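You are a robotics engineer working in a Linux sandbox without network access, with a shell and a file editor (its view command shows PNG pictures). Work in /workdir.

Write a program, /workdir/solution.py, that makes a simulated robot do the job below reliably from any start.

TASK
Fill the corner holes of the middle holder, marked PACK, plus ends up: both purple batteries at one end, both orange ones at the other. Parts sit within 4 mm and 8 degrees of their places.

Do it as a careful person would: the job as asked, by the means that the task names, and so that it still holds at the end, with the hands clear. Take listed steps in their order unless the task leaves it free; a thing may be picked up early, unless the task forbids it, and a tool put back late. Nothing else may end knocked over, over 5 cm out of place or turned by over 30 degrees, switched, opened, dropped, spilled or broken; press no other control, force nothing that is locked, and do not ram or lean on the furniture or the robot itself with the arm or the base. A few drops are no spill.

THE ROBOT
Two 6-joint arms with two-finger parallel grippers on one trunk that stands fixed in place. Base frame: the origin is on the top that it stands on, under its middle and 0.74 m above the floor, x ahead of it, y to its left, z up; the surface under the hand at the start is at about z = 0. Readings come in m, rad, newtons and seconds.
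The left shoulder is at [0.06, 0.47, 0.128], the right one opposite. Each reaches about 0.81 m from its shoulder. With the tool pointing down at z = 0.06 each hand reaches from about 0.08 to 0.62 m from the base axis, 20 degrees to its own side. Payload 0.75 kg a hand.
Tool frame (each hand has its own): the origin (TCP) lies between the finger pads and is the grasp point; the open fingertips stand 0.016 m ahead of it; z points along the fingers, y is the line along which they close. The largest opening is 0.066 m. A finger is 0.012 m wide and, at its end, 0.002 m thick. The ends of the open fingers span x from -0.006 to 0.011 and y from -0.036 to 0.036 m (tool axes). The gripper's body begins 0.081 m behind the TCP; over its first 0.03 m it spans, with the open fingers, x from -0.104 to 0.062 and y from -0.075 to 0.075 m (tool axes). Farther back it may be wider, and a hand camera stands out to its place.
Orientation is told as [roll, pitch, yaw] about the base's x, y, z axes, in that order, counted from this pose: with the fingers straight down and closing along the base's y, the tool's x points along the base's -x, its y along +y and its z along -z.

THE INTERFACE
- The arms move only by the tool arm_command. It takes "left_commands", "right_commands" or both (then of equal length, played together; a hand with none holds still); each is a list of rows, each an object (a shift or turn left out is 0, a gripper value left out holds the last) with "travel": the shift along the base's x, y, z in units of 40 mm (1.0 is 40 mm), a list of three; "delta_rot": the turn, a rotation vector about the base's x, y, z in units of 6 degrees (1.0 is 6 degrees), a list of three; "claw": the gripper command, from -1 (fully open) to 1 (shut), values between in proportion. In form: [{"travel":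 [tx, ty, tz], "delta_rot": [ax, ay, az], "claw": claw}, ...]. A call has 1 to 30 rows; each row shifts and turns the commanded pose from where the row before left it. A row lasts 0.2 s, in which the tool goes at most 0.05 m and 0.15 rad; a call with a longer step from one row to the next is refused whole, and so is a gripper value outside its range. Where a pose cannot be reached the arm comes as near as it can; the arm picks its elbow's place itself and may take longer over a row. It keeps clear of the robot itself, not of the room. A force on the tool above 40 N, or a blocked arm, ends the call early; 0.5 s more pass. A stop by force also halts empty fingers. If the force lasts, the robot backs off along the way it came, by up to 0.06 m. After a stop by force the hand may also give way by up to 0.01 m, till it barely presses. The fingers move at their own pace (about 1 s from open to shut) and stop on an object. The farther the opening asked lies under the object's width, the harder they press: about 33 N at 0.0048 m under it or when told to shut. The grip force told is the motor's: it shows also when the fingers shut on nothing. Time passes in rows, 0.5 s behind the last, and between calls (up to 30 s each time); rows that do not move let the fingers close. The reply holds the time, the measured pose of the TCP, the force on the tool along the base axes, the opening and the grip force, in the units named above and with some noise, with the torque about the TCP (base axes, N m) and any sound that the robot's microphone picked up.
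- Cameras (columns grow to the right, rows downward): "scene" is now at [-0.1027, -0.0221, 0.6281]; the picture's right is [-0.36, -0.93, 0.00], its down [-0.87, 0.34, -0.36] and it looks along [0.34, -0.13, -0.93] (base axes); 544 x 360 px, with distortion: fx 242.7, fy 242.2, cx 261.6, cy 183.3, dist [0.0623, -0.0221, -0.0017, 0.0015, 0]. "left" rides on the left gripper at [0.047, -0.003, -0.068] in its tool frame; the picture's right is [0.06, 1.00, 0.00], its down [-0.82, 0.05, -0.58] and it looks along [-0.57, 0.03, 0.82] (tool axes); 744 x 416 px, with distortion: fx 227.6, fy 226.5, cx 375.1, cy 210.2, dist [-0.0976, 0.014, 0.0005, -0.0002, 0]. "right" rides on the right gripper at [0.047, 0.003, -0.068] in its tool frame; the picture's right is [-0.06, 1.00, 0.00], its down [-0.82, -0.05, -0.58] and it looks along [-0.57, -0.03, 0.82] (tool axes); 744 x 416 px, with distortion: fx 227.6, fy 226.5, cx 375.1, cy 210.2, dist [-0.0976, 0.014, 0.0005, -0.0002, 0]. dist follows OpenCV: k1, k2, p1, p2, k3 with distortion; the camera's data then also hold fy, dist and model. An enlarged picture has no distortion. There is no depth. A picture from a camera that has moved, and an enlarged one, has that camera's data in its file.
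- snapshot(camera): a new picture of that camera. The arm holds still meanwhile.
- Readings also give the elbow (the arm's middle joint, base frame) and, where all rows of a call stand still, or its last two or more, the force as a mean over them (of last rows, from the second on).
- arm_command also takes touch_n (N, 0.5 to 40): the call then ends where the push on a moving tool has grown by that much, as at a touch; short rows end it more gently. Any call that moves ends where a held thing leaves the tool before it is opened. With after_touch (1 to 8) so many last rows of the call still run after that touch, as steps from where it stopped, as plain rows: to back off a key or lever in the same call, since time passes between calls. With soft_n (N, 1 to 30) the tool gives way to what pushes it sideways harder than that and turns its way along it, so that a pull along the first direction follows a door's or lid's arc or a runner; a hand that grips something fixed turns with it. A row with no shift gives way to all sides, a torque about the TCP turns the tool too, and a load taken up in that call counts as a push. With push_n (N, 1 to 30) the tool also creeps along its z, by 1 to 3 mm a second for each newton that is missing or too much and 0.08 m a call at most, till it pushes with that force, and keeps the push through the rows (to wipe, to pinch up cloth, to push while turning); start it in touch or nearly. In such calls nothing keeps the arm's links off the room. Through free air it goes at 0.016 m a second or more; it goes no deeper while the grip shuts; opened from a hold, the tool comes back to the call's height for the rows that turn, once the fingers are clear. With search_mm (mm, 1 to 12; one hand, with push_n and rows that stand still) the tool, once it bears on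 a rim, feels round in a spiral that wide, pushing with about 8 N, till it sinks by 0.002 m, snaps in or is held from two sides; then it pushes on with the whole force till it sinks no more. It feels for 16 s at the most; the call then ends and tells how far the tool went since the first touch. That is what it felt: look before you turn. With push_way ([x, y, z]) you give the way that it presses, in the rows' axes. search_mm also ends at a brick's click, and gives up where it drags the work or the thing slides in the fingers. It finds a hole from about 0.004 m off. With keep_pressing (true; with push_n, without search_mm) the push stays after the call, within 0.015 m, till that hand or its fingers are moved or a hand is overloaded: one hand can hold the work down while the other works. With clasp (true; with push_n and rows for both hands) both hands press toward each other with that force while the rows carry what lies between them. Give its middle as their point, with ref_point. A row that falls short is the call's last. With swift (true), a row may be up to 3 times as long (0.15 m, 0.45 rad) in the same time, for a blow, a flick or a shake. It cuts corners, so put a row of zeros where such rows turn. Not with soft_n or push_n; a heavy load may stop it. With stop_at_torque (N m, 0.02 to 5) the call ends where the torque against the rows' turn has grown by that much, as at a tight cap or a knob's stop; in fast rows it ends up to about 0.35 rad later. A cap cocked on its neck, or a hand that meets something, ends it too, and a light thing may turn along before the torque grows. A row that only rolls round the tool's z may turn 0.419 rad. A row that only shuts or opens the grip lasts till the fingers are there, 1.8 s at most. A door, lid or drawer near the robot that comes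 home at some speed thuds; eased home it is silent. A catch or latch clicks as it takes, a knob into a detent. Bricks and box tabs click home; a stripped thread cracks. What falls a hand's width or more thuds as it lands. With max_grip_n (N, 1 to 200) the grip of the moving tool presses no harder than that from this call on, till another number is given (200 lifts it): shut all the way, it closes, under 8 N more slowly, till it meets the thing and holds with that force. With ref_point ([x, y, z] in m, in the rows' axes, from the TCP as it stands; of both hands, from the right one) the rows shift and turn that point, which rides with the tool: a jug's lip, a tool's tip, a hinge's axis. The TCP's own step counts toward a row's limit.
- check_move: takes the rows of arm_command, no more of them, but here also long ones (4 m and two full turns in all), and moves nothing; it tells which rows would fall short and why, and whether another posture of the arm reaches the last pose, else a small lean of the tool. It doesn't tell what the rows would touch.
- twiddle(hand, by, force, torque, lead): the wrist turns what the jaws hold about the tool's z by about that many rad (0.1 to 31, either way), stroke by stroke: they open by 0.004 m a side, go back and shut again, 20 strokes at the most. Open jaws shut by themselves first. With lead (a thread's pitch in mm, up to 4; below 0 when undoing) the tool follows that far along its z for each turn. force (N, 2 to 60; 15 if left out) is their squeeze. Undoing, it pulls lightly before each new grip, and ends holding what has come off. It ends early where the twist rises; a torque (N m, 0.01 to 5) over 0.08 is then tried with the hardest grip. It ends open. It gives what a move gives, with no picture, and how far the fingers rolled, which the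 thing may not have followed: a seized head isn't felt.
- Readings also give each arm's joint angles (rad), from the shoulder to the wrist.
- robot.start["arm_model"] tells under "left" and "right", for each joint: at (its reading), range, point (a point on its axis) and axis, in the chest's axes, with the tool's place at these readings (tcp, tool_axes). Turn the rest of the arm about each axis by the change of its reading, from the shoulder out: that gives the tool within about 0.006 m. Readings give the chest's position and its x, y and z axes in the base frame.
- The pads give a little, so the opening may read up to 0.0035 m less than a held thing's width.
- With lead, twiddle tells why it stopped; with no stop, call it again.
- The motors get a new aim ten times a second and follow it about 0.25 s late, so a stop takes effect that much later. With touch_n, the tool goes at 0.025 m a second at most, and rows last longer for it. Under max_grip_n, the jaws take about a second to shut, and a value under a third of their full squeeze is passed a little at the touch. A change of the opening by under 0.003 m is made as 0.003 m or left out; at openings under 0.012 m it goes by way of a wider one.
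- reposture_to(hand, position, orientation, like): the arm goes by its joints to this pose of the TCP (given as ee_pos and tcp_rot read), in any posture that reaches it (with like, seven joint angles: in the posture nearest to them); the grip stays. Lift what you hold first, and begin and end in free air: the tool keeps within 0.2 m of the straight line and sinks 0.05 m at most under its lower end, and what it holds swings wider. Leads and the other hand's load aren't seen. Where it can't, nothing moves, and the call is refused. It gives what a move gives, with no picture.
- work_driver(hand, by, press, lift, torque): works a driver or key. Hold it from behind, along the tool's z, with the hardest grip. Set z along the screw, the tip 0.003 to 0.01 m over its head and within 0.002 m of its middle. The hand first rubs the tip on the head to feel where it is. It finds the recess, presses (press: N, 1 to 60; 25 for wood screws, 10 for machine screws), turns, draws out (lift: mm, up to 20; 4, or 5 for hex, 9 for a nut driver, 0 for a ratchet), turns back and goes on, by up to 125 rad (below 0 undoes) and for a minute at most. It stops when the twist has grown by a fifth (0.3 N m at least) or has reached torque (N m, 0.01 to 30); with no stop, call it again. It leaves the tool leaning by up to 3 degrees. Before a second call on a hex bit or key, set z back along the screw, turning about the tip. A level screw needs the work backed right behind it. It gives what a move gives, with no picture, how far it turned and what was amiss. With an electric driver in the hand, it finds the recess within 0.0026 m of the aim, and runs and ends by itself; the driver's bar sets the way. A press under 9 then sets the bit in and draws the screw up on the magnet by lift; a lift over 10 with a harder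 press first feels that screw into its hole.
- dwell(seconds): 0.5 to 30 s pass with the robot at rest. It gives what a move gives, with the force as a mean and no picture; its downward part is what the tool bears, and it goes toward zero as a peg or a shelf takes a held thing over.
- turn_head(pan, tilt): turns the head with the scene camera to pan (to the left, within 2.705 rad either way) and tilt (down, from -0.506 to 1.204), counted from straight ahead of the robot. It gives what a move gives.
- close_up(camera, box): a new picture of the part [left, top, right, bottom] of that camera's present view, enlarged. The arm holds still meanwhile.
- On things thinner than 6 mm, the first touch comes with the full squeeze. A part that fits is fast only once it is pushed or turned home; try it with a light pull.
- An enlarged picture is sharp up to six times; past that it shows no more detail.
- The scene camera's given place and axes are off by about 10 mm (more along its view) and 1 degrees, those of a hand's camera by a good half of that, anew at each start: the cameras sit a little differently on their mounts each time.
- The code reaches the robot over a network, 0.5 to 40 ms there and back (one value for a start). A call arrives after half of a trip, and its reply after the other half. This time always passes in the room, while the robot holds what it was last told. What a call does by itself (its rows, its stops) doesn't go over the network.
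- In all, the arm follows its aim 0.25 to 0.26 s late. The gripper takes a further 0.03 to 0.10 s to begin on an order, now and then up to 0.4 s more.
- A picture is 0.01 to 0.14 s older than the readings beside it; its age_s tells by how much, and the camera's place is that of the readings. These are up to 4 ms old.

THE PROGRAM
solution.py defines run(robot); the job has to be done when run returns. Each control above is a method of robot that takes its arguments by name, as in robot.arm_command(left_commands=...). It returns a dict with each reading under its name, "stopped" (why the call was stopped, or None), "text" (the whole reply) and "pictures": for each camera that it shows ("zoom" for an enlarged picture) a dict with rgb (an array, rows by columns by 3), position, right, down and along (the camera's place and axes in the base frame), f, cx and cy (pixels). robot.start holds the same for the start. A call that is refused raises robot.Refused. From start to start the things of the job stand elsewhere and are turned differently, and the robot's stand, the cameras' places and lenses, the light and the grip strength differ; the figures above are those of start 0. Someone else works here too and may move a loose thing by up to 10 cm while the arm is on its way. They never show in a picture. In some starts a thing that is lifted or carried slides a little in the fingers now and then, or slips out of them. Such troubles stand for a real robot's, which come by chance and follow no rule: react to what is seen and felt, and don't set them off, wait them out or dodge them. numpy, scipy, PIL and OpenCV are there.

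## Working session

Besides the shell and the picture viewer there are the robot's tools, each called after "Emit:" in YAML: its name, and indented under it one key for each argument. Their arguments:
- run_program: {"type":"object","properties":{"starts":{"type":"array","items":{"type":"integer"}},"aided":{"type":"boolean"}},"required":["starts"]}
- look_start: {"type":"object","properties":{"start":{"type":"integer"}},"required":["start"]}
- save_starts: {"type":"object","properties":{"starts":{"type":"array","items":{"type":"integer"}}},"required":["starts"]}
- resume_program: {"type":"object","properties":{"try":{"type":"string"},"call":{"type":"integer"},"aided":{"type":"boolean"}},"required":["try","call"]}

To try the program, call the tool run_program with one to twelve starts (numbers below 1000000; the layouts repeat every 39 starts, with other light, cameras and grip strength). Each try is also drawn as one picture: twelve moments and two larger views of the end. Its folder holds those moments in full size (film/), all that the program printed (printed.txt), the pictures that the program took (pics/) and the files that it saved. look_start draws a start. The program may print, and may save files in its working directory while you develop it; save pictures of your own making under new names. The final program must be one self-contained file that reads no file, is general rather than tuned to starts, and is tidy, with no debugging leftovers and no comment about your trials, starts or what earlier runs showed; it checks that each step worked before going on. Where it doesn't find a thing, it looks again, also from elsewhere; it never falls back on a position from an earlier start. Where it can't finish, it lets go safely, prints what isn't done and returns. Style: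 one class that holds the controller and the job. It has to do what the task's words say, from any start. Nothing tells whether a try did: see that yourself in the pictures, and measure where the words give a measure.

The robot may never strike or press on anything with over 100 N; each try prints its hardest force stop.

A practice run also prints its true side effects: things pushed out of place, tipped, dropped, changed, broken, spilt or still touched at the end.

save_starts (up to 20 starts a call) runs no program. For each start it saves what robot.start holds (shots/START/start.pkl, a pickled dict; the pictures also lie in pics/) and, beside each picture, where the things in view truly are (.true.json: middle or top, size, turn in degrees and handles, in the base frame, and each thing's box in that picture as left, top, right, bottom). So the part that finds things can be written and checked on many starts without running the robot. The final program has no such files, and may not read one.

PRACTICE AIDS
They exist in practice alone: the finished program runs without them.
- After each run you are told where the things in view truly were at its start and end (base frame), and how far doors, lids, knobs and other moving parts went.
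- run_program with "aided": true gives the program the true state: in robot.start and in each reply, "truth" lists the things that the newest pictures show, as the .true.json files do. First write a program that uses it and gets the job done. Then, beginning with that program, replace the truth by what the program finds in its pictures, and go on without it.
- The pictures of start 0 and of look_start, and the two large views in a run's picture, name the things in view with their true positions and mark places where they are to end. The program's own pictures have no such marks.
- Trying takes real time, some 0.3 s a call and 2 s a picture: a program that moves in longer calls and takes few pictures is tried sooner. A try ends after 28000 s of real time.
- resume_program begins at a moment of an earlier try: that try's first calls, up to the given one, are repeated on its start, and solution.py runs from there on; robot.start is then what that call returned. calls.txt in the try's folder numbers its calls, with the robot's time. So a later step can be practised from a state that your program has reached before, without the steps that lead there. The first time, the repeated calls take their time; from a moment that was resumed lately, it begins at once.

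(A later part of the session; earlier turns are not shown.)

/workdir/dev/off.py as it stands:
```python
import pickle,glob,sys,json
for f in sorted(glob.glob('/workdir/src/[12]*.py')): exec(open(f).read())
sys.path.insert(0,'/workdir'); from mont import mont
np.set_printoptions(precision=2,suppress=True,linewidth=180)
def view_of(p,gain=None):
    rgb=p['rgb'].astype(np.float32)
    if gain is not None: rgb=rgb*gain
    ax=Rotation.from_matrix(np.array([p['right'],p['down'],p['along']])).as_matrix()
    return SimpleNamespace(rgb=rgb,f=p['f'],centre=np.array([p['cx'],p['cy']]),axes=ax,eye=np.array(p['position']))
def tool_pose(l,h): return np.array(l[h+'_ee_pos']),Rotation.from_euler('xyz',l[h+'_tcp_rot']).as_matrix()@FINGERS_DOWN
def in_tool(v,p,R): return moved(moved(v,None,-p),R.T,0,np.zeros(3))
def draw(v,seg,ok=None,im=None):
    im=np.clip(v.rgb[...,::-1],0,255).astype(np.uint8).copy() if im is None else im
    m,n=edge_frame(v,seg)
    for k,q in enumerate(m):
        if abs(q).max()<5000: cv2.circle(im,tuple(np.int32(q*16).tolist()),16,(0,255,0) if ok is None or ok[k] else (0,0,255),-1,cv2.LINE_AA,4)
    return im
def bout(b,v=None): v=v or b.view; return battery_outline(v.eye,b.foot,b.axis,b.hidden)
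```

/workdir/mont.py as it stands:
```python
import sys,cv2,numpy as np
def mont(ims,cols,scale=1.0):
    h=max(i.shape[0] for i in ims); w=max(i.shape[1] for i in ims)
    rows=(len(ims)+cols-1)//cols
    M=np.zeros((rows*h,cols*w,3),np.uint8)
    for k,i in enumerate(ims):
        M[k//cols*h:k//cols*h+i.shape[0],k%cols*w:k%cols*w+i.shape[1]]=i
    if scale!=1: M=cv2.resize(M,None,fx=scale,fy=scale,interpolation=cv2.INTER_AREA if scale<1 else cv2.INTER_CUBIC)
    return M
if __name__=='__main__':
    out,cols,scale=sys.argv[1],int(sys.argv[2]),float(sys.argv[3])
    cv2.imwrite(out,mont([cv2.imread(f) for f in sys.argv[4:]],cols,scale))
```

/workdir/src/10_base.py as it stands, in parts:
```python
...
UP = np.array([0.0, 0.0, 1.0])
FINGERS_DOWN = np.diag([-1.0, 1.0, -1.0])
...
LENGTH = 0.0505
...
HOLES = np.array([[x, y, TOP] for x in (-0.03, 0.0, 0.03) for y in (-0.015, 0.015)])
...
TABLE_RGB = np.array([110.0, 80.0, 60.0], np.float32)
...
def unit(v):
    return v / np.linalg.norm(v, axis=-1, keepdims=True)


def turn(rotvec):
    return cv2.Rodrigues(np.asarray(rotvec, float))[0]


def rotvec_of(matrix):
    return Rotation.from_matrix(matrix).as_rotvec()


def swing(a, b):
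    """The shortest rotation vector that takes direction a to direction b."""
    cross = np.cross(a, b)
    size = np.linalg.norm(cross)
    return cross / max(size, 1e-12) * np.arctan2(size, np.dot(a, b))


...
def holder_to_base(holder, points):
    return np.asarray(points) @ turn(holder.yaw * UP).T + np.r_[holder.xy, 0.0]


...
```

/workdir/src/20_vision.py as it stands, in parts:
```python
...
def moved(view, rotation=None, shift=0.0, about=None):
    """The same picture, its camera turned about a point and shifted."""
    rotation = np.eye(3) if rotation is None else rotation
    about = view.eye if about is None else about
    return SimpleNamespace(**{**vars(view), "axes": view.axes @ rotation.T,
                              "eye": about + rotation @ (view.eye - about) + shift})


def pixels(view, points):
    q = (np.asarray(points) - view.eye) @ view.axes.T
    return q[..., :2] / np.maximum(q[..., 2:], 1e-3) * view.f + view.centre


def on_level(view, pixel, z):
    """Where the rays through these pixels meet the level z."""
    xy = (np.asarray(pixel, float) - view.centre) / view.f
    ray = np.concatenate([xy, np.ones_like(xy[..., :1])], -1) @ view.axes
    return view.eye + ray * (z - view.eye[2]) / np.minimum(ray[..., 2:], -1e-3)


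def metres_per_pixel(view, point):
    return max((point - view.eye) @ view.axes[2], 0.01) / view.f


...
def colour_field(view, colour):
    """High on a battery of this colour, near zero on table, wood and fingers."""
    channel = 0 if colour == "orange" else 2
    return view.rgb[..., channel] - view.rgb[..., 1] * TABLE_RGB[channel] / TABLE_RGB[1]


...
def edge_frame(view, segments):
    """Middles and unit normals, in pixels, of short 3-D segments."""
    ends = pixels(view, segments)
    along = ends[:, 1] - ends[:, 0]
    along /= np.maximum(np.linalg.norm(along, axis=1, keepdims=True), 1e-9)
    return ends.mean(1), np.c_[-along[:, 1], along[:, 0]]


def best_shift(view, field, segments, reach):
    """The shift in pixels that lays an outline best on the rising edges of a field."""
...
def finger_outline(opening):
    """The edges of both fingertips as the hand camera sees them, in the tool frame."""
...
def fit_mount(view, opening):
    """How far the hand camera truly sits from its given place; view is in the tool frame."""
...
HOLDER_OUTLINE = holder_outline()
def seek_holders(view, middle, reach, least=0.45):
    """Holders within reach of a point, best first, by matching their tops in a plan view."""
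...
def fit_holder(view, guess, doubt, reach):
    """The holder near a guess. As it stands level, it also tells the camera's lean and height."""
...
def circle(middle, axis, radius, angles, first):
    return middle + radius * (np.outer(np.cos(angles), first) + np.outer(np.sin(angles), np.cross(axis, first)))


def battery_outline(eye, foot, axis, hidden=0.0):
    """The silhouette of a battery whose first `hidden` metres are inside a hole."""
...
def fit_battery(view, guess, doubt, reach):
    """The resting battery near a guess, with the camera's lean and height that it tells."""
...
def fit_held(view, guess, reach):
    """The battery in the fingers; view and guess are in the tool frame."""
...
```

View /tmp/m.png

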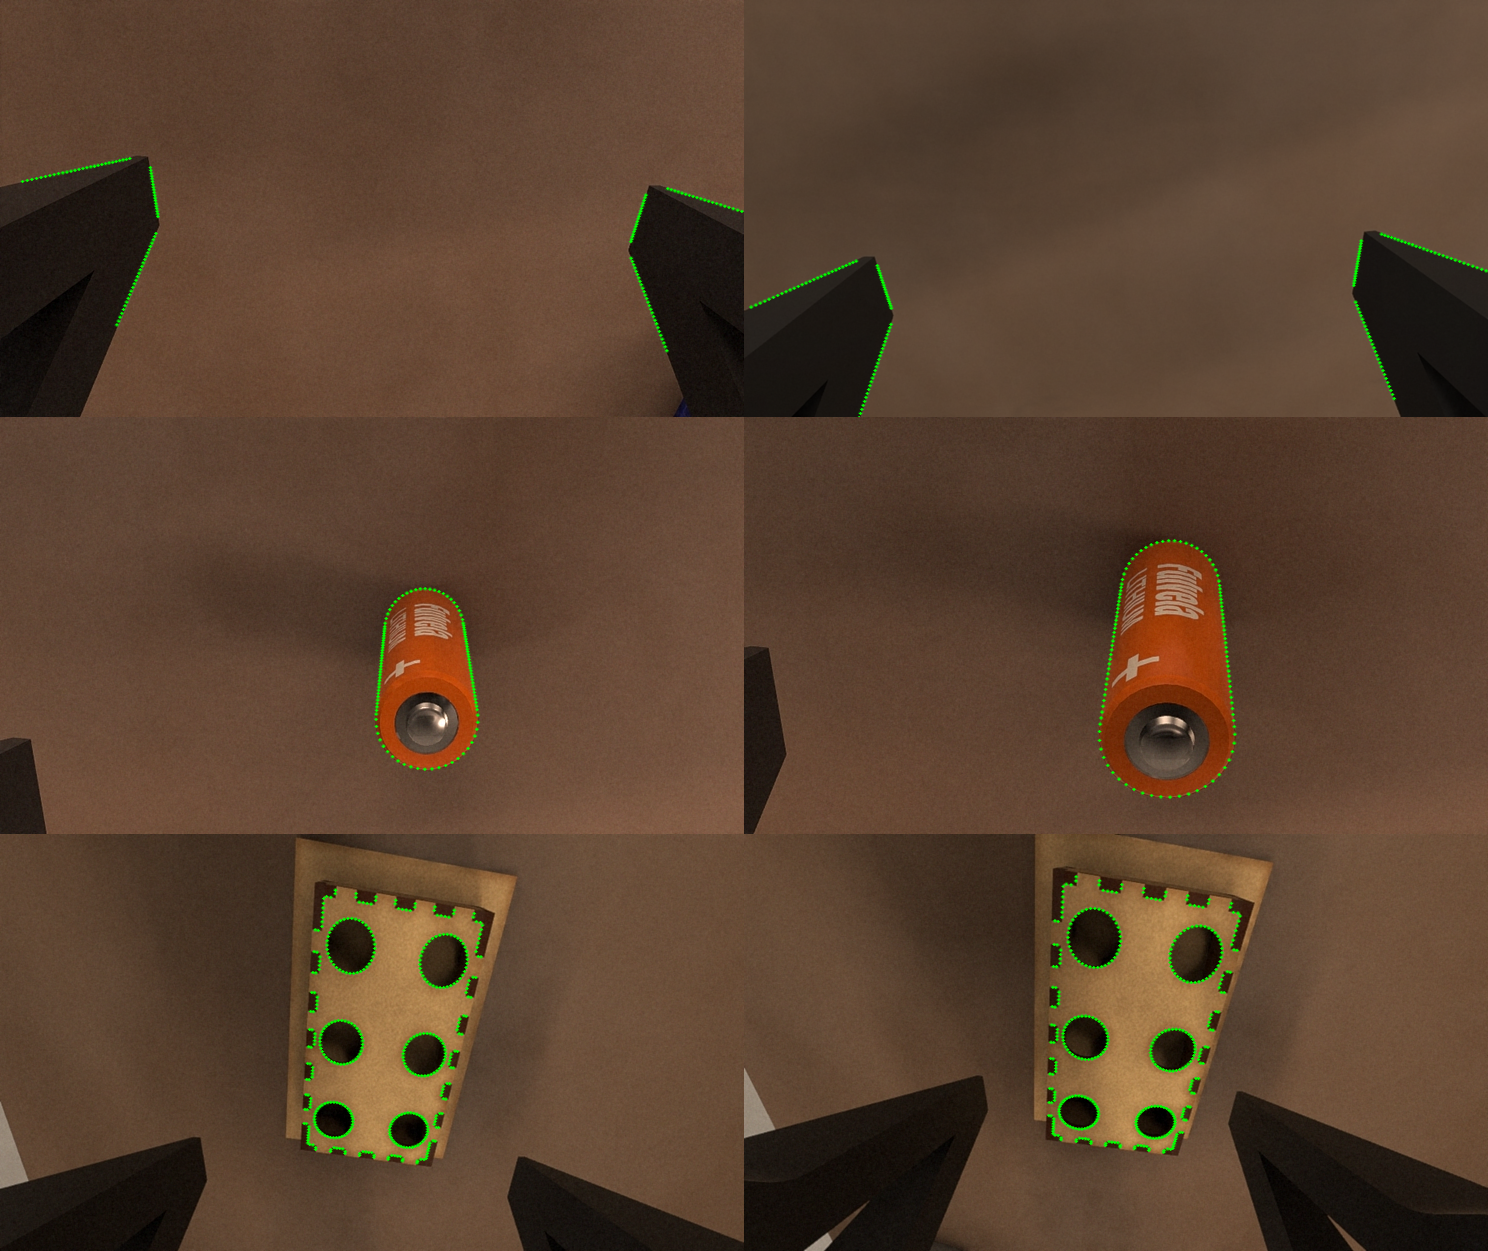

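```bash
cd /workdir
cat > src/25_arm.py <<'E'
# ---------------------------------------------------------------- arm kinematics

def arm_chain(model, chest):
    """The six turning joints of an arm, in the base frame."""
    used = [k for k, axis in enumerate(model["axis"]) if any(axis)]
    take = lambda key: np.array(model[key], float)[used]
    return SimpleNamespace(used=used, at=take("at"), range=take("range"), points=take("point") + chest,
                           axes=unit(take("axis")), tcp=np.array(model["tcp"]) + chest,
                           tool=Rotation.from_matrix(np.transpose(model["tool_axes"])).as_matrix())


def forward(arm, joints):
    """Place and axes of the tool, and its Jacobian."""
    rotation, shift, axes, points = np.eye(3), np.zeros(3), [], []
    for axis, point, angle in zip(arm.axes, arm.points, joints - arm.at):
        axes.append(rotation @ axis)
        points.append(rotation @ point + shift)
        step = turn(axis * angle)
        shift, rotation = shift + rotation @ (point - step @ point), rotation @ step
    place = rotation @ arm.tcp + shift
    return place, rotation @ arm.tool, np.c_[np.cross(axes, place - np.array(points)), axes].T


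def inverse(arm, place, axes, joints):
    """The joint angles near `joints` that give this pose, or None if there are none."""
    for _ in range(60):
        now, now_axes, jacobian = forward(arm, joints)
        error = np.r_[place - now, rotvec_of(axes @ now_axes.T)]
        if abs(error).max() < 1e-6:
            return joints
        step = np.linalg.solve(jacobian.T @ jacobian + 1e-7 * np.eye(6), jacobian.T @ error)
        joints = joints + step * min(1.0, 0.3 / abs(step).max())
    return None


def tool_axes(yaw, tilt=0.0):
    """Fingers down, the camera looking along yaw; tilt swings the fingertips that way."""
    return turn(yaw * UP) @ turn([0.0, -tilt, 0.0]) @ FINGERS_DOWN


def between(start, end, step, angle_step):
    """Poses along the straight way from one pose to another, the last included."""
    shift, spin = end[0] - start[0], rotvec_of(end[1] @ start[1].T)
    count = max(1, int(np.ceil(max(np.linalg.norm(shift) / step, np.linalg.norm(spin) / angle_step))))
    return [(start[0] + shift * k / count, turn(spin * k / count) @ start[1]) for k in range(1, count + 1)]


E
cat > src/30_control.py <<'E'
# ---------------------------------------------------------------- the robot

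class BatteryPacker:
    """Controls the two arms and does the job."""

    OPEN = 0.066
    PLAY = np.array([0.0035, 0.013, 0.0045, 0.004, 0.0045, 0.0045])

    def __init__(self, robot):
        self.robot = robot
        self.reading = robot.start
        self.lenses = {name: picture for name, picture in robot.start["pictures"].items()}
        self.gains = {name: np.ones(3, np.float32) for name in self.lenses}
        self.hands = {name: self.new_hand(name) for name in ("left", "right")}

    # ------------------------------------------------------------ readings

    def new_hand(self, name):
        model = self.reading["arm_model"][name]
        arm = arm_chain(model, np.array(self.reading["chest position"]))
        picture = self.lenses[name]
        camera = Rotation.from_matrix([picture[k] for k in ("right", "down", "along")]).as_matrix()
        mount = (arm.tool.T @ (picture["position"] - arm.tcp), camera @ arm.tool)
        return SimpleNamespace(name=name, side=1 if name == "left" else -1, arm=arm,
                               joints=arm.at, aim=arm.at, slack=np.zeros(6), read=(arm.tcp, arm.tool),
                               given_mount=mount, mount=mount, lean=np.eye(3), offset=np.zeros(3))

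    def note_pose(self, hand, place, axes):
        hand.read = (place, axes)
        joints = inverse(hand.arm, place, axes, hand.joints)
        hand.joints = hand.joints if joints is None else joints

    def note(self, reply):
        self.reading = reply
        for name, hand in self.hands.items():
            hand.joints = np.array(reply[name + "_joint angles"])[hand.arm.used]
            axes = Rotation.from_euler("xyz", reply[name + "_tcp_rot"]).as_matrix() @ FINGERS_DOWN
            self.note_pose(hand, np.array(reply[name + "_ee_pos"]), axes)

    @staticmethod
    def pose(hand):
        """Where the tool is believed to be: its reading, put right by what its camera saw."""
        return hand.read[0] + hand.offset, hand.lean @ hand.read[1]

    def opening(self, hand):
        return self.reading[hand.name + "_gripper_width"]

    # ------------------------------------------------------------ moving

    def joints_for(self, hand, pose, near):
        return inverse(hand.arm, pose[0] - hand.offset, hand.lean.T @ pose[1], near)

    def follow(self, hand, poses, **options):
        """Go through these poses, leading each joint by the play that its friction causes."""
        expected, goal = hand.joints.copy(), hand.joints
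        sag = hand.aim - hand.slack - hand.joints
        last, rows = forward(hand.arm, hand.aim)[:2], []
        for pose in poses:
            goal = self.joints_for(hand, pose, goal)
            if goal is None:
                raise RuntimeError(f"the {hand.name} hand cannot reach {pose[0].round(3)}")
            turning = abs(goal - expected) > 0.0012
            hand.slack = np.where(turning, np.sign(goal - expected) * self.PLAY, hand.slack)
            expected = np.where(turning, goal, expected)
            hand.aim = expected + sag + hand.slack
            for place, axes in between(last, forward(hand.arm, hand.aim)[:2], 0.048, 0.145):
                rows.append({"travel": ((place - last[0]) / 0.04).tolist(),
                             "delta_rot": (np.degrees(rotvec_of(axes @ last[1].T)) / 6).tolist()})
                last = place, axes
        for first in range(0, len(rows), 30):
            self.note(self.robot.arm_command(**{hand.name + "_commands": rows[first:first + 30]}, **options))
            if self.reading["stopped"]:
                hand.aim, hand.slack = hand.joints, np.zeros(6)
                return False
        return True

    def move(self, hand, place, axes=None, step=0.03, **options):
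        now = self.pose(hand)
        goal = np.asarray(place, float), now[1] if axes is None else axes
        return self.follow(hand, between(now, goal, step, 0.11), **options)

    def settle(self, hand, place, axes, within, tries=4):
        """Move, then trim until the tool is this near to the pose."""
        for _ in range(tries):
            self.move(hand, place, axes)
            if np.all(abs(self.pose(hand)[0] - place) < within):
                return True
        return False

    def set_grip(self, hand, opening, **options):
        claw = float(np.clip(1 - 2 * opening / self.OPEN, -1, 1))
        self.note(self.robot.arm_command(**{hand.name + "_commands": [{"claw": claw}]}, **options))

    # ------------------------------------------------------------ looking

    def box_round(self, camera, rays):
        """The part of a camera's picture that holds these directions (camera axes)."""
        lens = self.lenses[camera]
        xy = np.clip(rays[:, :2] / np.maximum(rays[:, 2:], 0.02), -2.0, 2.0)
        square = np.minimum((xy ** 2).sum(1, keepdims=True), 4.0)
        k1, k2 = lens.get("dist", (0.0, 0.0))[:2]
        where = xy * (1 + k1 * square + k2 * square ** 2) * lens["f"] + [lens["cx"], lens["cy"]]
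        size = np.array(lens["rgb"].shape[1::-1])
        half = np.clip(np.ptp(where, axis=0) / 2, size / 12, size / 2)
        middle = np.clip((where.min(0) + where.max(0)) / 2, half, size - half)
        return np.rint(np.r_[middle - half, middle + half]).astype(int).tolist()

    def picture(self, camera, box):
        shot = self.robot.close_up(camera=camera, box=box)["pictures"]["zoom"]
        return SimpleNamespace(
            rgb=shot["rgb"].astype(np.float32) * self.gains[camera], f=shot["f"],
            centre=np.array([shot["cx"], shot["cy"]]), eye=np.array(shot["position"]),
            axes=Rotation.from_matrix([shot[k] for k in ("right", "down", "along")]).as_matrix())

    def look(self, hand, points, margin):
        """A close picture of these points (base frame) and a margin round them."""
        place, axes = self.pose(hand)
        rays = ((np.atleast_2d(points) - place) @ axes - hand.mount[0]) @ hand.mount[1].T
        corners = margin * np.array([[1, 1, 0], [-1, -1, 0]])
        view = self.picture(hand.name, self.box_round(hand.name, (rays[:, None] + corners).reshape(-1, 3)))
        axes = view.axes.T @ hand.given_mount[1]
        self.note_pose(hand, view.eye - axes @ hand.given_mount[0], axes)
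        place, axes = self.pose(hand)
        view.eye, view.axes = place + axes @ hand.mount[0], hand.mount[1] @ axes.T
        return view

    @staticmethod
    def from_tool(hand, view):
        """A hand camera's view, told in the tool frame."""
        return SimpleNamespace(**{**vars(view), "eye": hand.mount[0], "axes": hand.mount[1]})

    def adopt(self, hand, found):
        """Take over the lean and height that a fit has told; the thing keeps its place by the tool."""
        axes = found.view.axes.T @ hand.mount[1]
        place = found.view.eye - axes @ hand.mount[0]
        shift = np.r_[(self.pose(hand)[0] - place)[:2], 0.0]
        hand.lean, hand.offset = axes @ hand.read[1].T, place + shift - hand.read[0]
        found.view = moved(found.view, shift=shift)
        if hasattr(found, "xy"):
            found.xy = found.xy + shift[:2]
        else:
            found.foot = found.foot + shift
        return found

    def balance(self, camera, view):
        """Set a camera's colour gains from a view that shows mostly table."""
        table = np.median(view.rgb.reshape(-1, 3)[::7], axis=0)
        self.gains[camera] = self.gains[camera] * (TABLE_RGB / table).astype(np.float32)
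        view.rgb *= TABLE_RGB / table

    def calibrate(self, hand):
        """Find the hand camera's true place from the open fingertips."""
        place, axes = self.pose(hand)
        tips = finger_outline(self.opening(hand))[:, 0]
        view = self.from_tool(hand, self.look(hand, place + tips @ axes.T, 0.012))
        self.balance(hand.name, view)
        spin, shift, share = fit_mount(view, self.opening(hand))
        if share > 0.7:
            hand.mount = (view.eye + shift, view.axes @ spin.T)
        return share > 0.7

E
cat > dev/devlog.py <<'E'

import pickle
np.set_printoptions(precision=2,suppress=True,linewidth=180)
class Dev(BatteryPacker):
    def __init__(s,robot):
        super().__init__(robot); s.n=0; s.truth=robot.start.get('truth'); s.store=[]
    def note(s,reply):
        super().note(reply)
        if reply['stopped']: print('STOP',reply['stopped'])
    def show(s,v,*items,tag=''):
        im=np.clip(v.rgb[...,::-1],0,255).astype(np.uint8).copy()
        for vv,seg,ok in items:
            m,n=edge_frame(vv,seg)
            for k,q in enumerate(m):
                if abs(q).max()<5000: cv2.circle(im,tuple(np.int32(q*16).tolist()),12,(0,255,0) if ok is None or ok[k] else (0,0,255),-1,cv2.LINE_AA,4)
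        cv2.putText(im,f'{s.n} {tag}',(4,16),0,0.55,(255,255,255),1)
        cv2.imwrite(f'dbg_{s.n:03d}.jpg',im); s.n+=1
    def sb(s,b): return (b.view,battery_outline(b.view.eye,b.foot,b.axis,b.hidden),b.on_edge)
    def sh(s,h): return (h.view,holder_to_base(h,HOLDER_OUTLINE),h.on_edge)
    def true(s,name):
        return [t for t in s.reading.get('truth',[]) if t['name'].startswith(name)]
E
cat > dev/e5.py <<'E'
def run(robot):
    s=Dev(robot); L,Rr=s.hands['left'],s.hands['right']; h=L
    s.move(Rr,[0.38,-0.3,0.22],tool_axes(0))
    s.move(h,[0.3,0.12,0.15],tool_axes(0)); print(s.calibrate(h),(h.mount[0]-h.given_mount[0])*1e3)
    T=robot.start['truth']
    B=max([t for t in T if t['name']=='orange battery'],key=lambda t:t['centre'][0])
    y0=[t for t in T if t['name']=='purple battery' and t['centre'][2]>0.05][0]['centre'][1]+0.018
    b=SimpleNamespace(colour='orange',foot=np.r_[B['centre'][:2],0],axis=UP,hidden=0.0)
    s.set_grip(h,0.036)
    yaw=0; A=tool_axes(yaw)
    for k,z in enumerate((0.11,0.075,0.047)):
        ok=s.settle(h,b.foot+z*UP,A,0.0015); print('settle',ok,(s.pose(h)[0]-b.foot-z*UP)*1e3)
        v=s.look(h,[b.foot,b.foot+LENGTH*UP],0.035 if k==0 else 0.012)
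        if k==0:
            c=b.foot+0.025*UP
            sh=best_shift(v,colour_field(v,'orange'),battery_outline(v.eye,b.foot,UP),0.03/metres_per_pixel(v,c))
            b.foot=on_level(v,pixels(v,c)+sh,0.025)-0.025*UP
        b=s.adopt(h,fit_battery(v,b,(0.07,0.01),0.004)); s.show(v,s.sb(b))
        print(v.rgb.shape,v.f,b.foot*1e3,b.score,'lean',np.degrees(rotvec_of(h.lean)),h.offset*1e3,'rel',(s.pose(h)[0]-b.foot)*1e3)
    s.set_grip(h,0.0,max_grip_n=15); print(s.opening(h),s.reading['left_grip_force'])
    p,R=s.pose(h); held=SimpleNamespace(colour='orange',foot=(b.foot-p)@R,axis=UP@R,hidden=0.0); print('pred',held.foot*1e3,held.axis)
    def inhand(tag):
        nonlocal held
        p,R=s.pose(h); v=s.look(h,p+np.array([held.foot,held.foot+LENGTH*held.axis])@R.T,0.011)
        held=fit_held(s.from_tool(h,v),held,0.002); s.show(v,s.sb(held),tag=tag); print(tag,'held',held.foot*1e3,np.degrees(held.axis[:2]),held.score,s.opening(h),s.reading['left_grip_force'])
    inhand('closed')
    s.move(h,p+0.08*UP); inhand('lifted')
    H=SimpleNamespace(xy=np.array([0.11,y0]),yaw=np.pi/2); hole=HOLES[4]
    def goal(z):
        R=turn(swing(A@held.axis,UP))@A
        return holder_to_base(H,hole)+z*UP-R@held.foot,R
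    def see(first=False):
        nonlocal H,held
        p,R=s.pose(h); v=s.look(h,np.vstack([holder_to_base(H,HOLES),p]),0.05 if first else 0.012)
        if first: H=seek_holders(v,H.xy,0.05)[0]; print(H)
        H=s.adopt(h,fit_holder(v,H,(0.05,0.01),0.004 if first else 0.002))
        held=fit_held(s.from_tool(h,v),held,0.002)
        p,R=s.pose(h); s.show(v,s.sh(H),s.sb(held))
        print('H',H.xy*1e3,round(np.degrees(H.yaw),2),round(H.score,2),'lean',np.degrees(rotvec_of(h.lean)),h.offset*1e3,'held',held.foot*1e3,np.degrees(held.axis[:2]),round(held.score,2),'| foot',(p+R@held.foot-holder_to_base(H,hole))*1e3,np.degrees(R@held.axis)[:2],s.reading['left_ft_force'])
    s.move(h,*goal(0.06)); see(True)
    s.move(h,*goal(0.02)); see()
    s.move(h,*goal(0.006)); see()
    for k in range(4):
        s.move(h,*goal(0.003)); see()
    for z in (-0.002,-0.006,-0.012):
        s.move(h,*goal(z),step=0.003); see()
    print(s.true('orange'),s.true('pack'))
E
cat > build.sh <<'E'
#!/bin/bash
cd /workdir
if [ -n "$1" ]; then cat $(ls src/*.py | grep -v 90_) dev/devlog.py "$@" > solution.py; else cat src/*.py > solution.py; fi
python3 -m py_compile solution.py && wc -l solution.py
E
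chmod +x build.sh; ./build.sh dev/e5.py
```

```text
660 solution.py
```

Emit:
run_program:
  starts: [1]
  aided: true

```text
start 1: the program ran to its end; ended at 29 s after 41 calls; force stops 0; side effects: pack cell4 is still touched; picture: runs/009_start1/film.png
truly, at the start (base frame, m): purple battery middle [0.111, 0.032, 0.056], turned -70.0 degrees; purple battery middle [0.167, -0.052, 0.025], turned 3.0 degrees; orange battery middle [-0.003, 0.125, 0.025], turned 59.0 degrees; orange battery middle [0.243, 0.128, 0.025], turned 77.0 degrees; pack holder middle [0.11, 0.05, 0.015], turned -90.0 degrees; lithium rack middle [0.11, 0.31, 0.015], turned -90.0 degrees; small stock bin middle [0.5, 0.33, 0.035], turned -93.0 degrees; alkaline rack middle [0.11, -0.21, 0.015], turned -90.0 degrees; small stock bin middle [0.5, 0.47, 0.035], turned -88.0 degrees
truly, at the end (base frame, m): purple battery middle [0.111, 0.031, 0.055], turned -70.0 degrees; purple battery middle [0.167, -0.052, 0.025], turned 3.0 degrees; orange battery middle [-0.003, 0.125, 0.025], turned 59.0 degrees; orange battery middle [0.125, 0.078, 0.055], turned 77.0 degrees; pack holder middle [0.11, 0.049, 0.015], turned -90.0 degrees; lithium rack middle [0.11, 0.31, 0.015], turned -90.0 degrees; alkaline rack middle [0.11, -0.21, 0.015], turned -90.0 degrees
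8  1.5  48.59]
0.0132 13.7
pred [ 2.35  1.22 50.4 ] [-0.01 -0.01 -1.  ]
closed held [ 3.1  -0.24 49.71] [-0.28  0.84] 0.7946428571428571 0.0132 13.7
lifted held [ 3.04 -0.22 49.77] [-0.29  0.76] 0.7857142857142857 0.0132 14.2
namespace(xy=array([0.11, 0.05]), yaw=np.float64(1.6755160819145565), score=np.float32(0.7370501))
H [110.14  48.07] 93.77 0.91 lean [ 1.52 -1.27  0.02] [ 0.    0.   -3.83] held [ 2.22 -0.29 52.22] [-1.67  0.58] 0.76 | foot [ 1.   -1.36 54.36] [ 0.49 -0.03] [-1.3, 6.9, -2.8]
H [111.38  47.89] 93.79 0.85 lean [ 1.7  -1.37  0.01] [ 0.    0.   -2.51] held [ 3.1  -0.23 49.78] [-0.22  0.66] 0.8 | foot [ 0.25 -3.46 26.1 ] [-1.73  0.47] [0.9, -0.5, 2.4]
H [112.01  47.77] 93.92 0.82 lean [ 1.35 -1.56  0.02] [ 0.    0.   -2.44] held [ 3.22 -0.25 49.58] [-0.19  0.76] 0.78 | foot [ 1.99 -0.15  6.4 ] [-0.31  0.37] [0.4, -0.1, 2.9]
H [111.53  47.72] 93.79 0.76 lean [ 1.4  -1.47  0.02] [ 0.    0.   -3.57] held [ 3.15 -0.28 49.51] [-0.06  0.87] 0.71 | foot [-2.03 -0.07  1.98] [0.29 0.22] [-0.3, 0.1, 1.8]
H [112.49  47.5 ] 93.87 0.82 lean [ 1.41 -1.39  0.02] [ 0.    0.   -3.56] held [ 3.34 -0.26 49.05] [0.27 0.68] 0.71 | foot [0.68 2.93 1.3 ] [-0.51 -0.91] [-1.3, 5.6, -1.1]
H [111.55  46.69] 93.74 0.81 lean [ 1.86 -1.53  0.02] [ 0.    0.   -4.91] held [ 3.27 -0.28 49.43] [-0.14  0.86] 0.75 | foot [-0.09 -0.91  3.69] [0.33 0.33] [0.6, -2.4, -2.9]
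H [111.37  47.98] 93.88 0.81 lean [ 1.33 -1.4   0.02] [ 0.    0.   -3.37] held [ 3.31 -0.26 49.24] [0.03 0.83] 0.75 | foot [-0.97 -0.67  4.69] [-0.06  0.17] [-0.9, 4.0, -0.8]
H [111.98  47.73] 93.86 0.81 lean [ 1.51 -1.43  0.02] [ 0.    0.   -3.45] held [ 3.42 -0.2  48.95] [0.25 0.59] 0.74 | foot [-0.4  -1.48  0.42] [-0.48  0.09] [-0.1, 0.2, 9.8]
H [112.08  47.37] 93.85 0.8 lean [ 1.42 -1.46  0.02] [ 0.   0.  -3.5] held [ 3.37  0.61 46.55] [ 1.23 -0.61] 0.71 | foot [-0.54 -1.49  1.13] [-0.76 -0.49] [0.4, 3.4, 13.3]
H [112.54  46.52] 93.78 0.8 lean [ 1.47 -1.6   0.02] [ 0.    0.   -3.26] held [ 4.6  -0.33 46.61] [-0.29  1.11] 0.43 | foot [ -1.8   -1.77 -11.28] [1.2  1.67] [-1.1, 0.6, 14.6]
[{'name': 'orange battery', 'centre': [-0.003, 0.125, 0.025], 'size': [0.014, 0.014, 0.05], 'yaw': 59.0, 'tilt': 0, 'foot_top_z': [0.0, 0.051]}, {'name': 'orange battery', 'centre': [0.125, 0.078, 0.055], 'size': [0.014, 0.014, 0.05], 'yaw': 77.0, 'tilt': 2, 'foot_top_z': [0.03, 0.081]}] [{'name': 'pack holder', 'centre': [0.11, 0.049, 0.015], 'size': [0.11, 0.075, 0.03], 'yaw': -90.0, 'tilt': 0, 'foot_top_z': [0.0, 0.03]}]
```

```bash
cd /workdir/runs/009_start1; head -9 printed.txt; python3 -c "
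import cv2,glob
print([cv2.imread(f).shape[:2] for f in sorted(glob.glob('dbg*'))])"; python3 /workdir/mont.py /tmp/m.png 3 0.75 dbg_002.jpg dbg_003.jpg dbg_005.jpg dbg_007.jpg dbg_012.jpg dbg_014.jpg
```

```text
True [ 4.9   3.73 -0.01]
settle False [2.  0.1 1.8]
(417, 744, 3) 720.5 [243.2  126.46  -0.  ] 0.9285714285714286 lean [ 1.95 -0.47  0.  ] [ 0.    0.   -3.08] rel [  1.82   1.64 108.94]
settle True [0.5  1.14 0.42]
(417, 744, 3) 1125.5 [243.02 127.09  -0.  ] 0.9821428571428571 lean [ 1.78 -0.43 -0.  ] [ 0.    0.   -2.77] rel [ 0.92  0.96 76.04]
settle False [1.98 0.41 0.63]
(417, 744, 3) 828.1 [244.35 126.05  -0.  ] 0.9553571428571429 lean [ 2.03 -0.34 -0.  ] [ 0.    0.   -1.88] rel [ 0.68  1.5  48.59]
0.0132 13.7
pred [ 2.35  1.22 50.4 ] [-0.01 -0.01 -1.  ]
[(417, 744), (417, 744), (417, 744), (417, 744), (417, 744), (417, 744), (417, 744), (417, 744), (417, 744), (417, 744), (417, 744), (417, 744), (417, 744), (417, 744), (417, 744)]
```

View /tmp/m.png

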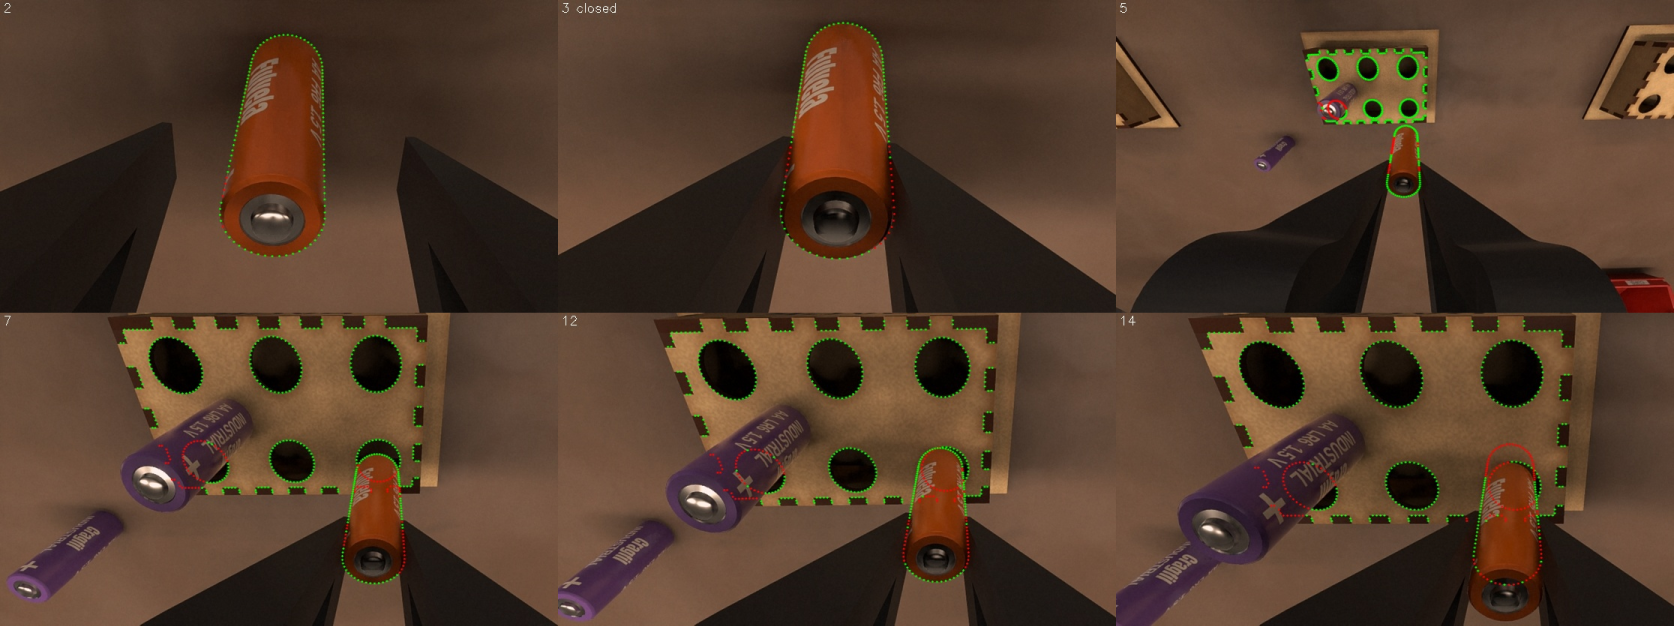

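```bash
cd /workdir
cat > dev/e6.py <<'E'
def raw(s,h,aim,n=1,still=0):
    a=forward(h.arm,h.aim)[:2]; b=forward(h.arm,aim)[:2]
    row={"travel": ((b[0]-a[0])/0.04/n).tolist(),"delta_rot": (np.degrees(rotvec_of(b[1]@a[1].T))/6/n).tolist()}
    s.note(s.robot.arm_command(**{h.name+'_commands':[row]*n+[{}]*still})); h.aim=aim
def run(robot):
    s=Dev(robot); L,Rr=s.hands['left'],s.hands['right']; h=L
    s.move(Rr,[0.38,-0.3,0.22],tool_axes(0))
    s.move(h,[0.25,0.05,0.15],tool_axes(0)); s.move(h,[0.25,0.05,0.09],tool_axes(0))
    D=[]
    sg=np.array([1,-1,1,1,1,1.])
    def rec(t): D.append((t,h.aim.copy(),h.joints.copy(),np.array(s.reading['left_joint angles'])[h.arm.used],s.reading['t']))
    rec('0')
    raw(s,h,h.aim+0.03*sg); rec('0')
    for k in range(30): raw(s,h,h.aim+0.001*sg); rec('up')
    for k in range(50): raw(s,h,h.aim-0.001*sg); rec('down')
    rng=np.random.default_rng(0)
    for k in range(60): raw(s,h,h.aim+rng.normal(0,1,6)*[0.008,0.02,0.01,0.01,0.01,0.01]-0.2*(h.aim-D[0][1]),n=1 if k<30 else 5); rec('r1' if k<30 else 'r5')
    pickle.dump(D,open('D.pkl','wb'))
E
./build.sh dev/e6.py
```

```text
631 solution.py
```

Emit:
run_program:
  starts: [11]
  aided: true

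```text
start 11: the program ran to its end; ended at 137 s after 144 calls; force stops 0; side effects: none; picture: runs/010_start11/film.png
truly, at the start (base frame, m): purple battery middle [0.111, -0.018, 0.056], turned -70.0 degrees; purple battery middle [0.042, -0.108, 0.025], turned 95.0 degrees; orange battery middle [0.046, 0.185, 0.025], turned -136.0 degrees; orange battery middle [0.042, 0.324, 0.025], turned -1.0 degrees; pack holder middle [0.11, 0.0, 0.015], turned -90.0 degrees; lithium rack middle [0.11, 0.26, 0.015], turned -90.0 degrees; small stock bin middle [0.5, 0.42, 0.035], turned -88.0 degrees; alkaline rack middle [0.11, -0.26, 0.015], turned -90.0 degrees; small stock bin middle [0.5, 0.28, 0.035], turned -93.0 degrees
truly, at the end (base frame, m): purple battery middle [0.111, -0.018, 0.056], turned -70.0 degrees; purple battery middle [0.042, -0.108, 0.025], turned 95.0 degrees; orange battery middle [0.046, 0.185, 0.025], turned -136.0 degrees; orange battery middle [0.042, 0.324, 0.025], turned -1.0 degrees; pack holder middle [0.11, 0.0, 0.015], turned -90.0 degrees; lithium rack middle [0.11, 0.26, 0.015], turned -90.0 degrees; alkaline rack middle [0.11, -0.26, 0.015], turned -90.0 degrees; small stock bin middle [0.5, 0.28, 0.035], turned -93.0 degrees
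```

```bash
cd /workdir; python3 - <<'E'
import pickle,numpy as np,glob
np.set_printoptions(precision=0,suppress=True,linewidth=260)
D=pickle.load(open(sorted(glob.glob('runs/*/D.pkl'))[-1],'rb'))
t=np.array([d[0] for d in D]); qc=np.array([d[1] for d in D])*1e3; q=np.array([d[2] for d in D])*1e3
f=lambda a:' '.join('%d'%round(x) for x in a)
for j in range(6):
    print('j',j,'up  ',f(np.diff(q[:,j],prepend=0)[t=='up']),'| e',f((qc-q)[t=='up',j][::5]))
    print('    down',f(np.diff(q[:,j],prepend=0)[t=='down']),'| e',f((qc-q)[t=='down',j][::5]))
for tag in ('r1','r5'):
  for j in range(6):
    i=np.where(t==tag)[0]; pre=qc[i,j]-q[i-1,j]; dq=q[i,j]-q[i-1,j]; o=np.argsort(pre)
    print(tag,j,' '.join('%d>%d'%(round(a),round(a-b)) if abs(b)>1.2 else '%d.'%round(a) for a,b in zip(pre[o],dq[o])))
E
```

```text
j 0 up   0 0 0 1 0 2 1 1 1 1 1 0 0 3 0 1 0 3 0 1 1 1 2 1 3 2 -1 3 0 0 | e -4 -2 -2 -1 -2 -6
    down 0 0 0 0 0 -2 -1 0 -2 -1 -2 -2 0 1 0 -4 1 -2 0 0 -4 -1 0 0 0 -3 -1 -2 0 -1 -4 0 -2 -1 0 0 0 -2 0 -2 -2 0 -1 1 -2 0 -2 -1 -2 -3 | e -6 -8 -7 -6 -6 -7 -4 -6 -5 -7
j 1 up   -5 0 -1 -1 -2 -1 0 -1 0 0 -4 -1 1 -2 -1 -1 0 -2 -3 -1 -1 -1 -1 -1 0 -2 0 -2 0 0 | e -19 -19 -18 -19 -17 -17
    down -1 0 0 -2 0 1 0 0 -1 -1 1 0 -1 0 0 1 1 -1 0 2 0 1 0 1 2 1 1 2 0 1 1 1 2 1 2 1 1 1 0 2 2 1 2 0 0 1 4 0 2 0 | e -19 -12 -7 -2 1 1 2 0 -2 -1
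j 2 up   3 1 1 0 3 2 -1 1 0 0 2 2 -2 4 2 1 -1 2 4 1 0 1 -1 2 0 2 0 1 1 -1 | e -8 -9 -7 -8 -9 -8
    down 0 0 0 2 0 -2 -1 -1 1 0 -2 -1 1 -1 0 -3 -2 1 -1 -4 -1 0 1 -1 -2 -3 -1 -1 0 -1 0 0 -6 -1 -1 0 -1 0 -1 -2 -4 2 -3 0 0 -2 -2 1 -3 0 | e -6 -12 -15 -15 -14 -14 -15 -12 -9 -11
j 3 up   0 0 3 1 2 0 0 2 2 0 -1 3 1 0 4 0 -1 0 5 0 0 0 0 0 0 0 2 -2 4 -1 | e 13 12 14 11 12 16
    down 0 0 0 0 0 0 0 0 0 0 2 -1 -8 -2 1 0 -2 1 0 1 0 -7 -2 0 0 -1 0 0 0 1 0 0 -1 -8 -1 0 0 0 0 0 -1 1 -6 -2 0 0 0 -2 0 2 | e 15 10 3 8 3 8 3 7 3 5
j 4 up   2 0 3 4 -1 -1 1 4 1 0 0 0 3 -1 1 0 3 0 1 0 1 13 2 -1 0 0 1 -1 2 3 | e 10 10 9 11 12 4
    down 0 0 0 -7 0 2 1 0 -2 0 -1 -2 -1 0 -1 1 1 -2 1 0 -2 -8 -2 0 0 -1 0 -6 0 1 0 -1 0 0 1 -1 0 -6 1 0 1 -2 -6 -1 0 1 1 -2 1 -1 | e 1 1 -2 -4 -7 -2 -2 -6 -7 -4
j 5 up   3 0 1 0 -1 2 1 1 0 -1 1 6 1 3 -1 1 0 2 0 1 -1 3 1 1 5 2 -3 3 1 1 | e -5 -3 0 -5 -3 -8
    down 0 0 0 -2 0 -2 -1 2 -4 -1 -3 -2 0 1 -1 -2 1 -2 0 0 -3 -1 1 0 0 0 -1 -2 0 -3 -2 0 -1 -1 0 0 0 -10 1 -2 -2 -1 -2 1 -1 2 -2 -1 -2 -3 | e -7 -8 -6 -8 -9 -12 -9 -12 -5 -9
r1 0 -21>-3 -21>-1 -19>-4 -17>-4 -12>-5 -11>-2 -10>-5 -10>-5 -9>-5 -6>-4 -4. -4. -3. -3. -3. -1. 0>-4 1. 3>-2 3>-2 4>1 5>0 6>0 6>0 7>0 8>0 9>-2 9>-1 13>2 14>-4
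r1 1 -59>-29 -44>-27 -37>-21 -34>-28 -32>-27 -26>-27 -25. -25. -22. -19. -14. -14. -11. -10. -9>-10 -6. -3. -3. 0. 2>-1 2>-1 6>3 8>0 12>5 15>4 18>8 19>5 21>0 21>9 23>1
r1 2 -33>-12 -29>-20 -27>-15 -26>-24 -22>-14 -21>-15 -21>-17 -21>-13 -20. -19>-21 -16. -11. -10>-8 -9>-11 -9>-11 -8>-7 -8>-7 -7. -6. -4. -3. -1. 1>-3 1>-12 2. 2>-2 4>-4 6>-8 9>1 11>-1
r1 3 -17>2 -15>3 -6>4 -5>3 -5>5 -4>6 -3>4 -3>3 -1>2 -1>7 -1>2 1>9 5. 6>7 7. 7. 8. 8>6 9. 10. 12. 13>12 15>9 19>9 20>12 20>9 21>10 23>11 26>13 27>13
r1 4 -15>2 -14>-5 -13>-4 -12>4 -9>-5 -7>5 -7>-4 -6>6 -4. -4. -3. -3>0 -2>0 -2. -1. 1>3 2>4 2. 4. 5>3 5>7 6>-3 9>1 10>-1 10>7 11>2 12>7 12>6 13>10 14>5
r1 5 -28>-6 -25>-10 -19>-5 -18>-13 -18>-11 -16>-9 -11>-9 -11>-4 -11. -10>-7 -9>-5 -8>-6 -7. -7. -6. -5>-8 -4>-9 -4. -3>-5 -2. -1>-4 -1>-5 -1>-7 0>-2 0>-5 0. 1>-8 6>-7 7>-3 8>-8
r5 0 -15>-4 -15>-5 -14>-8 -13>-8 -13>-9 -13>-10 -11>-6 -11>-6 -9. -8>-6 -7>-4 -7. -7>-3 -6. -6. -5. -4. -4. -3. -2>-4 0>-4 1>-3 2>-4 2>-3 3>-3 5>-3 5>-3 7>-5 8>-2 16>-5
r5 1 -56>-26 -55>-30 -50>-28 -46>-30 -46>-30 -44>-24 -39>-27 -30>-24 -28. -27. -23>-25 -21. -20>-18 -18. -18. -16. -15. -13. -10. -8. -4. 0. 1. 3>-1 6>2 9>-1 11>1 23>2 28>-1 30>5
r5 2 -38>-15 -30>-17 -30>-15 -25>-15 -23>-21 -20>-19 -19>-17 -18>-12 -17. -17. -15>-12 -15>-12 -14>-11 -13>-17 -13>-8 -12>-10 -12. -11. -9>-8 -6>-7 -2>-4 -1. -1>-6 1>-2 3>-2 4>-7 6>-7 7>-8 8>-6 14>-2
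r5 3 -27>5 -11>2 -11>7 -10>8 -8>3 -6>7 -4>3 -3>5 -2>5 1>4 3. 5>2 5. 6. 9. 10>4 11. 11. 12>9 14>9 15>13 18>10 18>13 20>8 21>12 22>10 23>13 25>16 33>16 44>14
r5 4 -29>1 -18>5 -10>2 -7>-1 -5>5 -5>3 -5>2 -5>4 -5>0 -4>4 -3>1 -3>4 -2>-1 0. 4>3 5. 6>2 6>2 7>0 8>1 10>0 11>3 12>9 12>8 13>7 15>8 16>3 17>6 21>3 25>3
r5 5 -30>-15 -21>-11 -19>-11 -18>-10 -18>-12 -16>-13 -16>-13 -16>-14 -15>-6 -15>-12 -15>-13 -15>-10 -14>-10 -12>-11 -12. -10>-15 -10>-14 -9. -8. -8>-12 -7. -7>-10 -7. -5>-2 1>-7 1>-8 1>-5 3>-12 7>-5 10>-11
```

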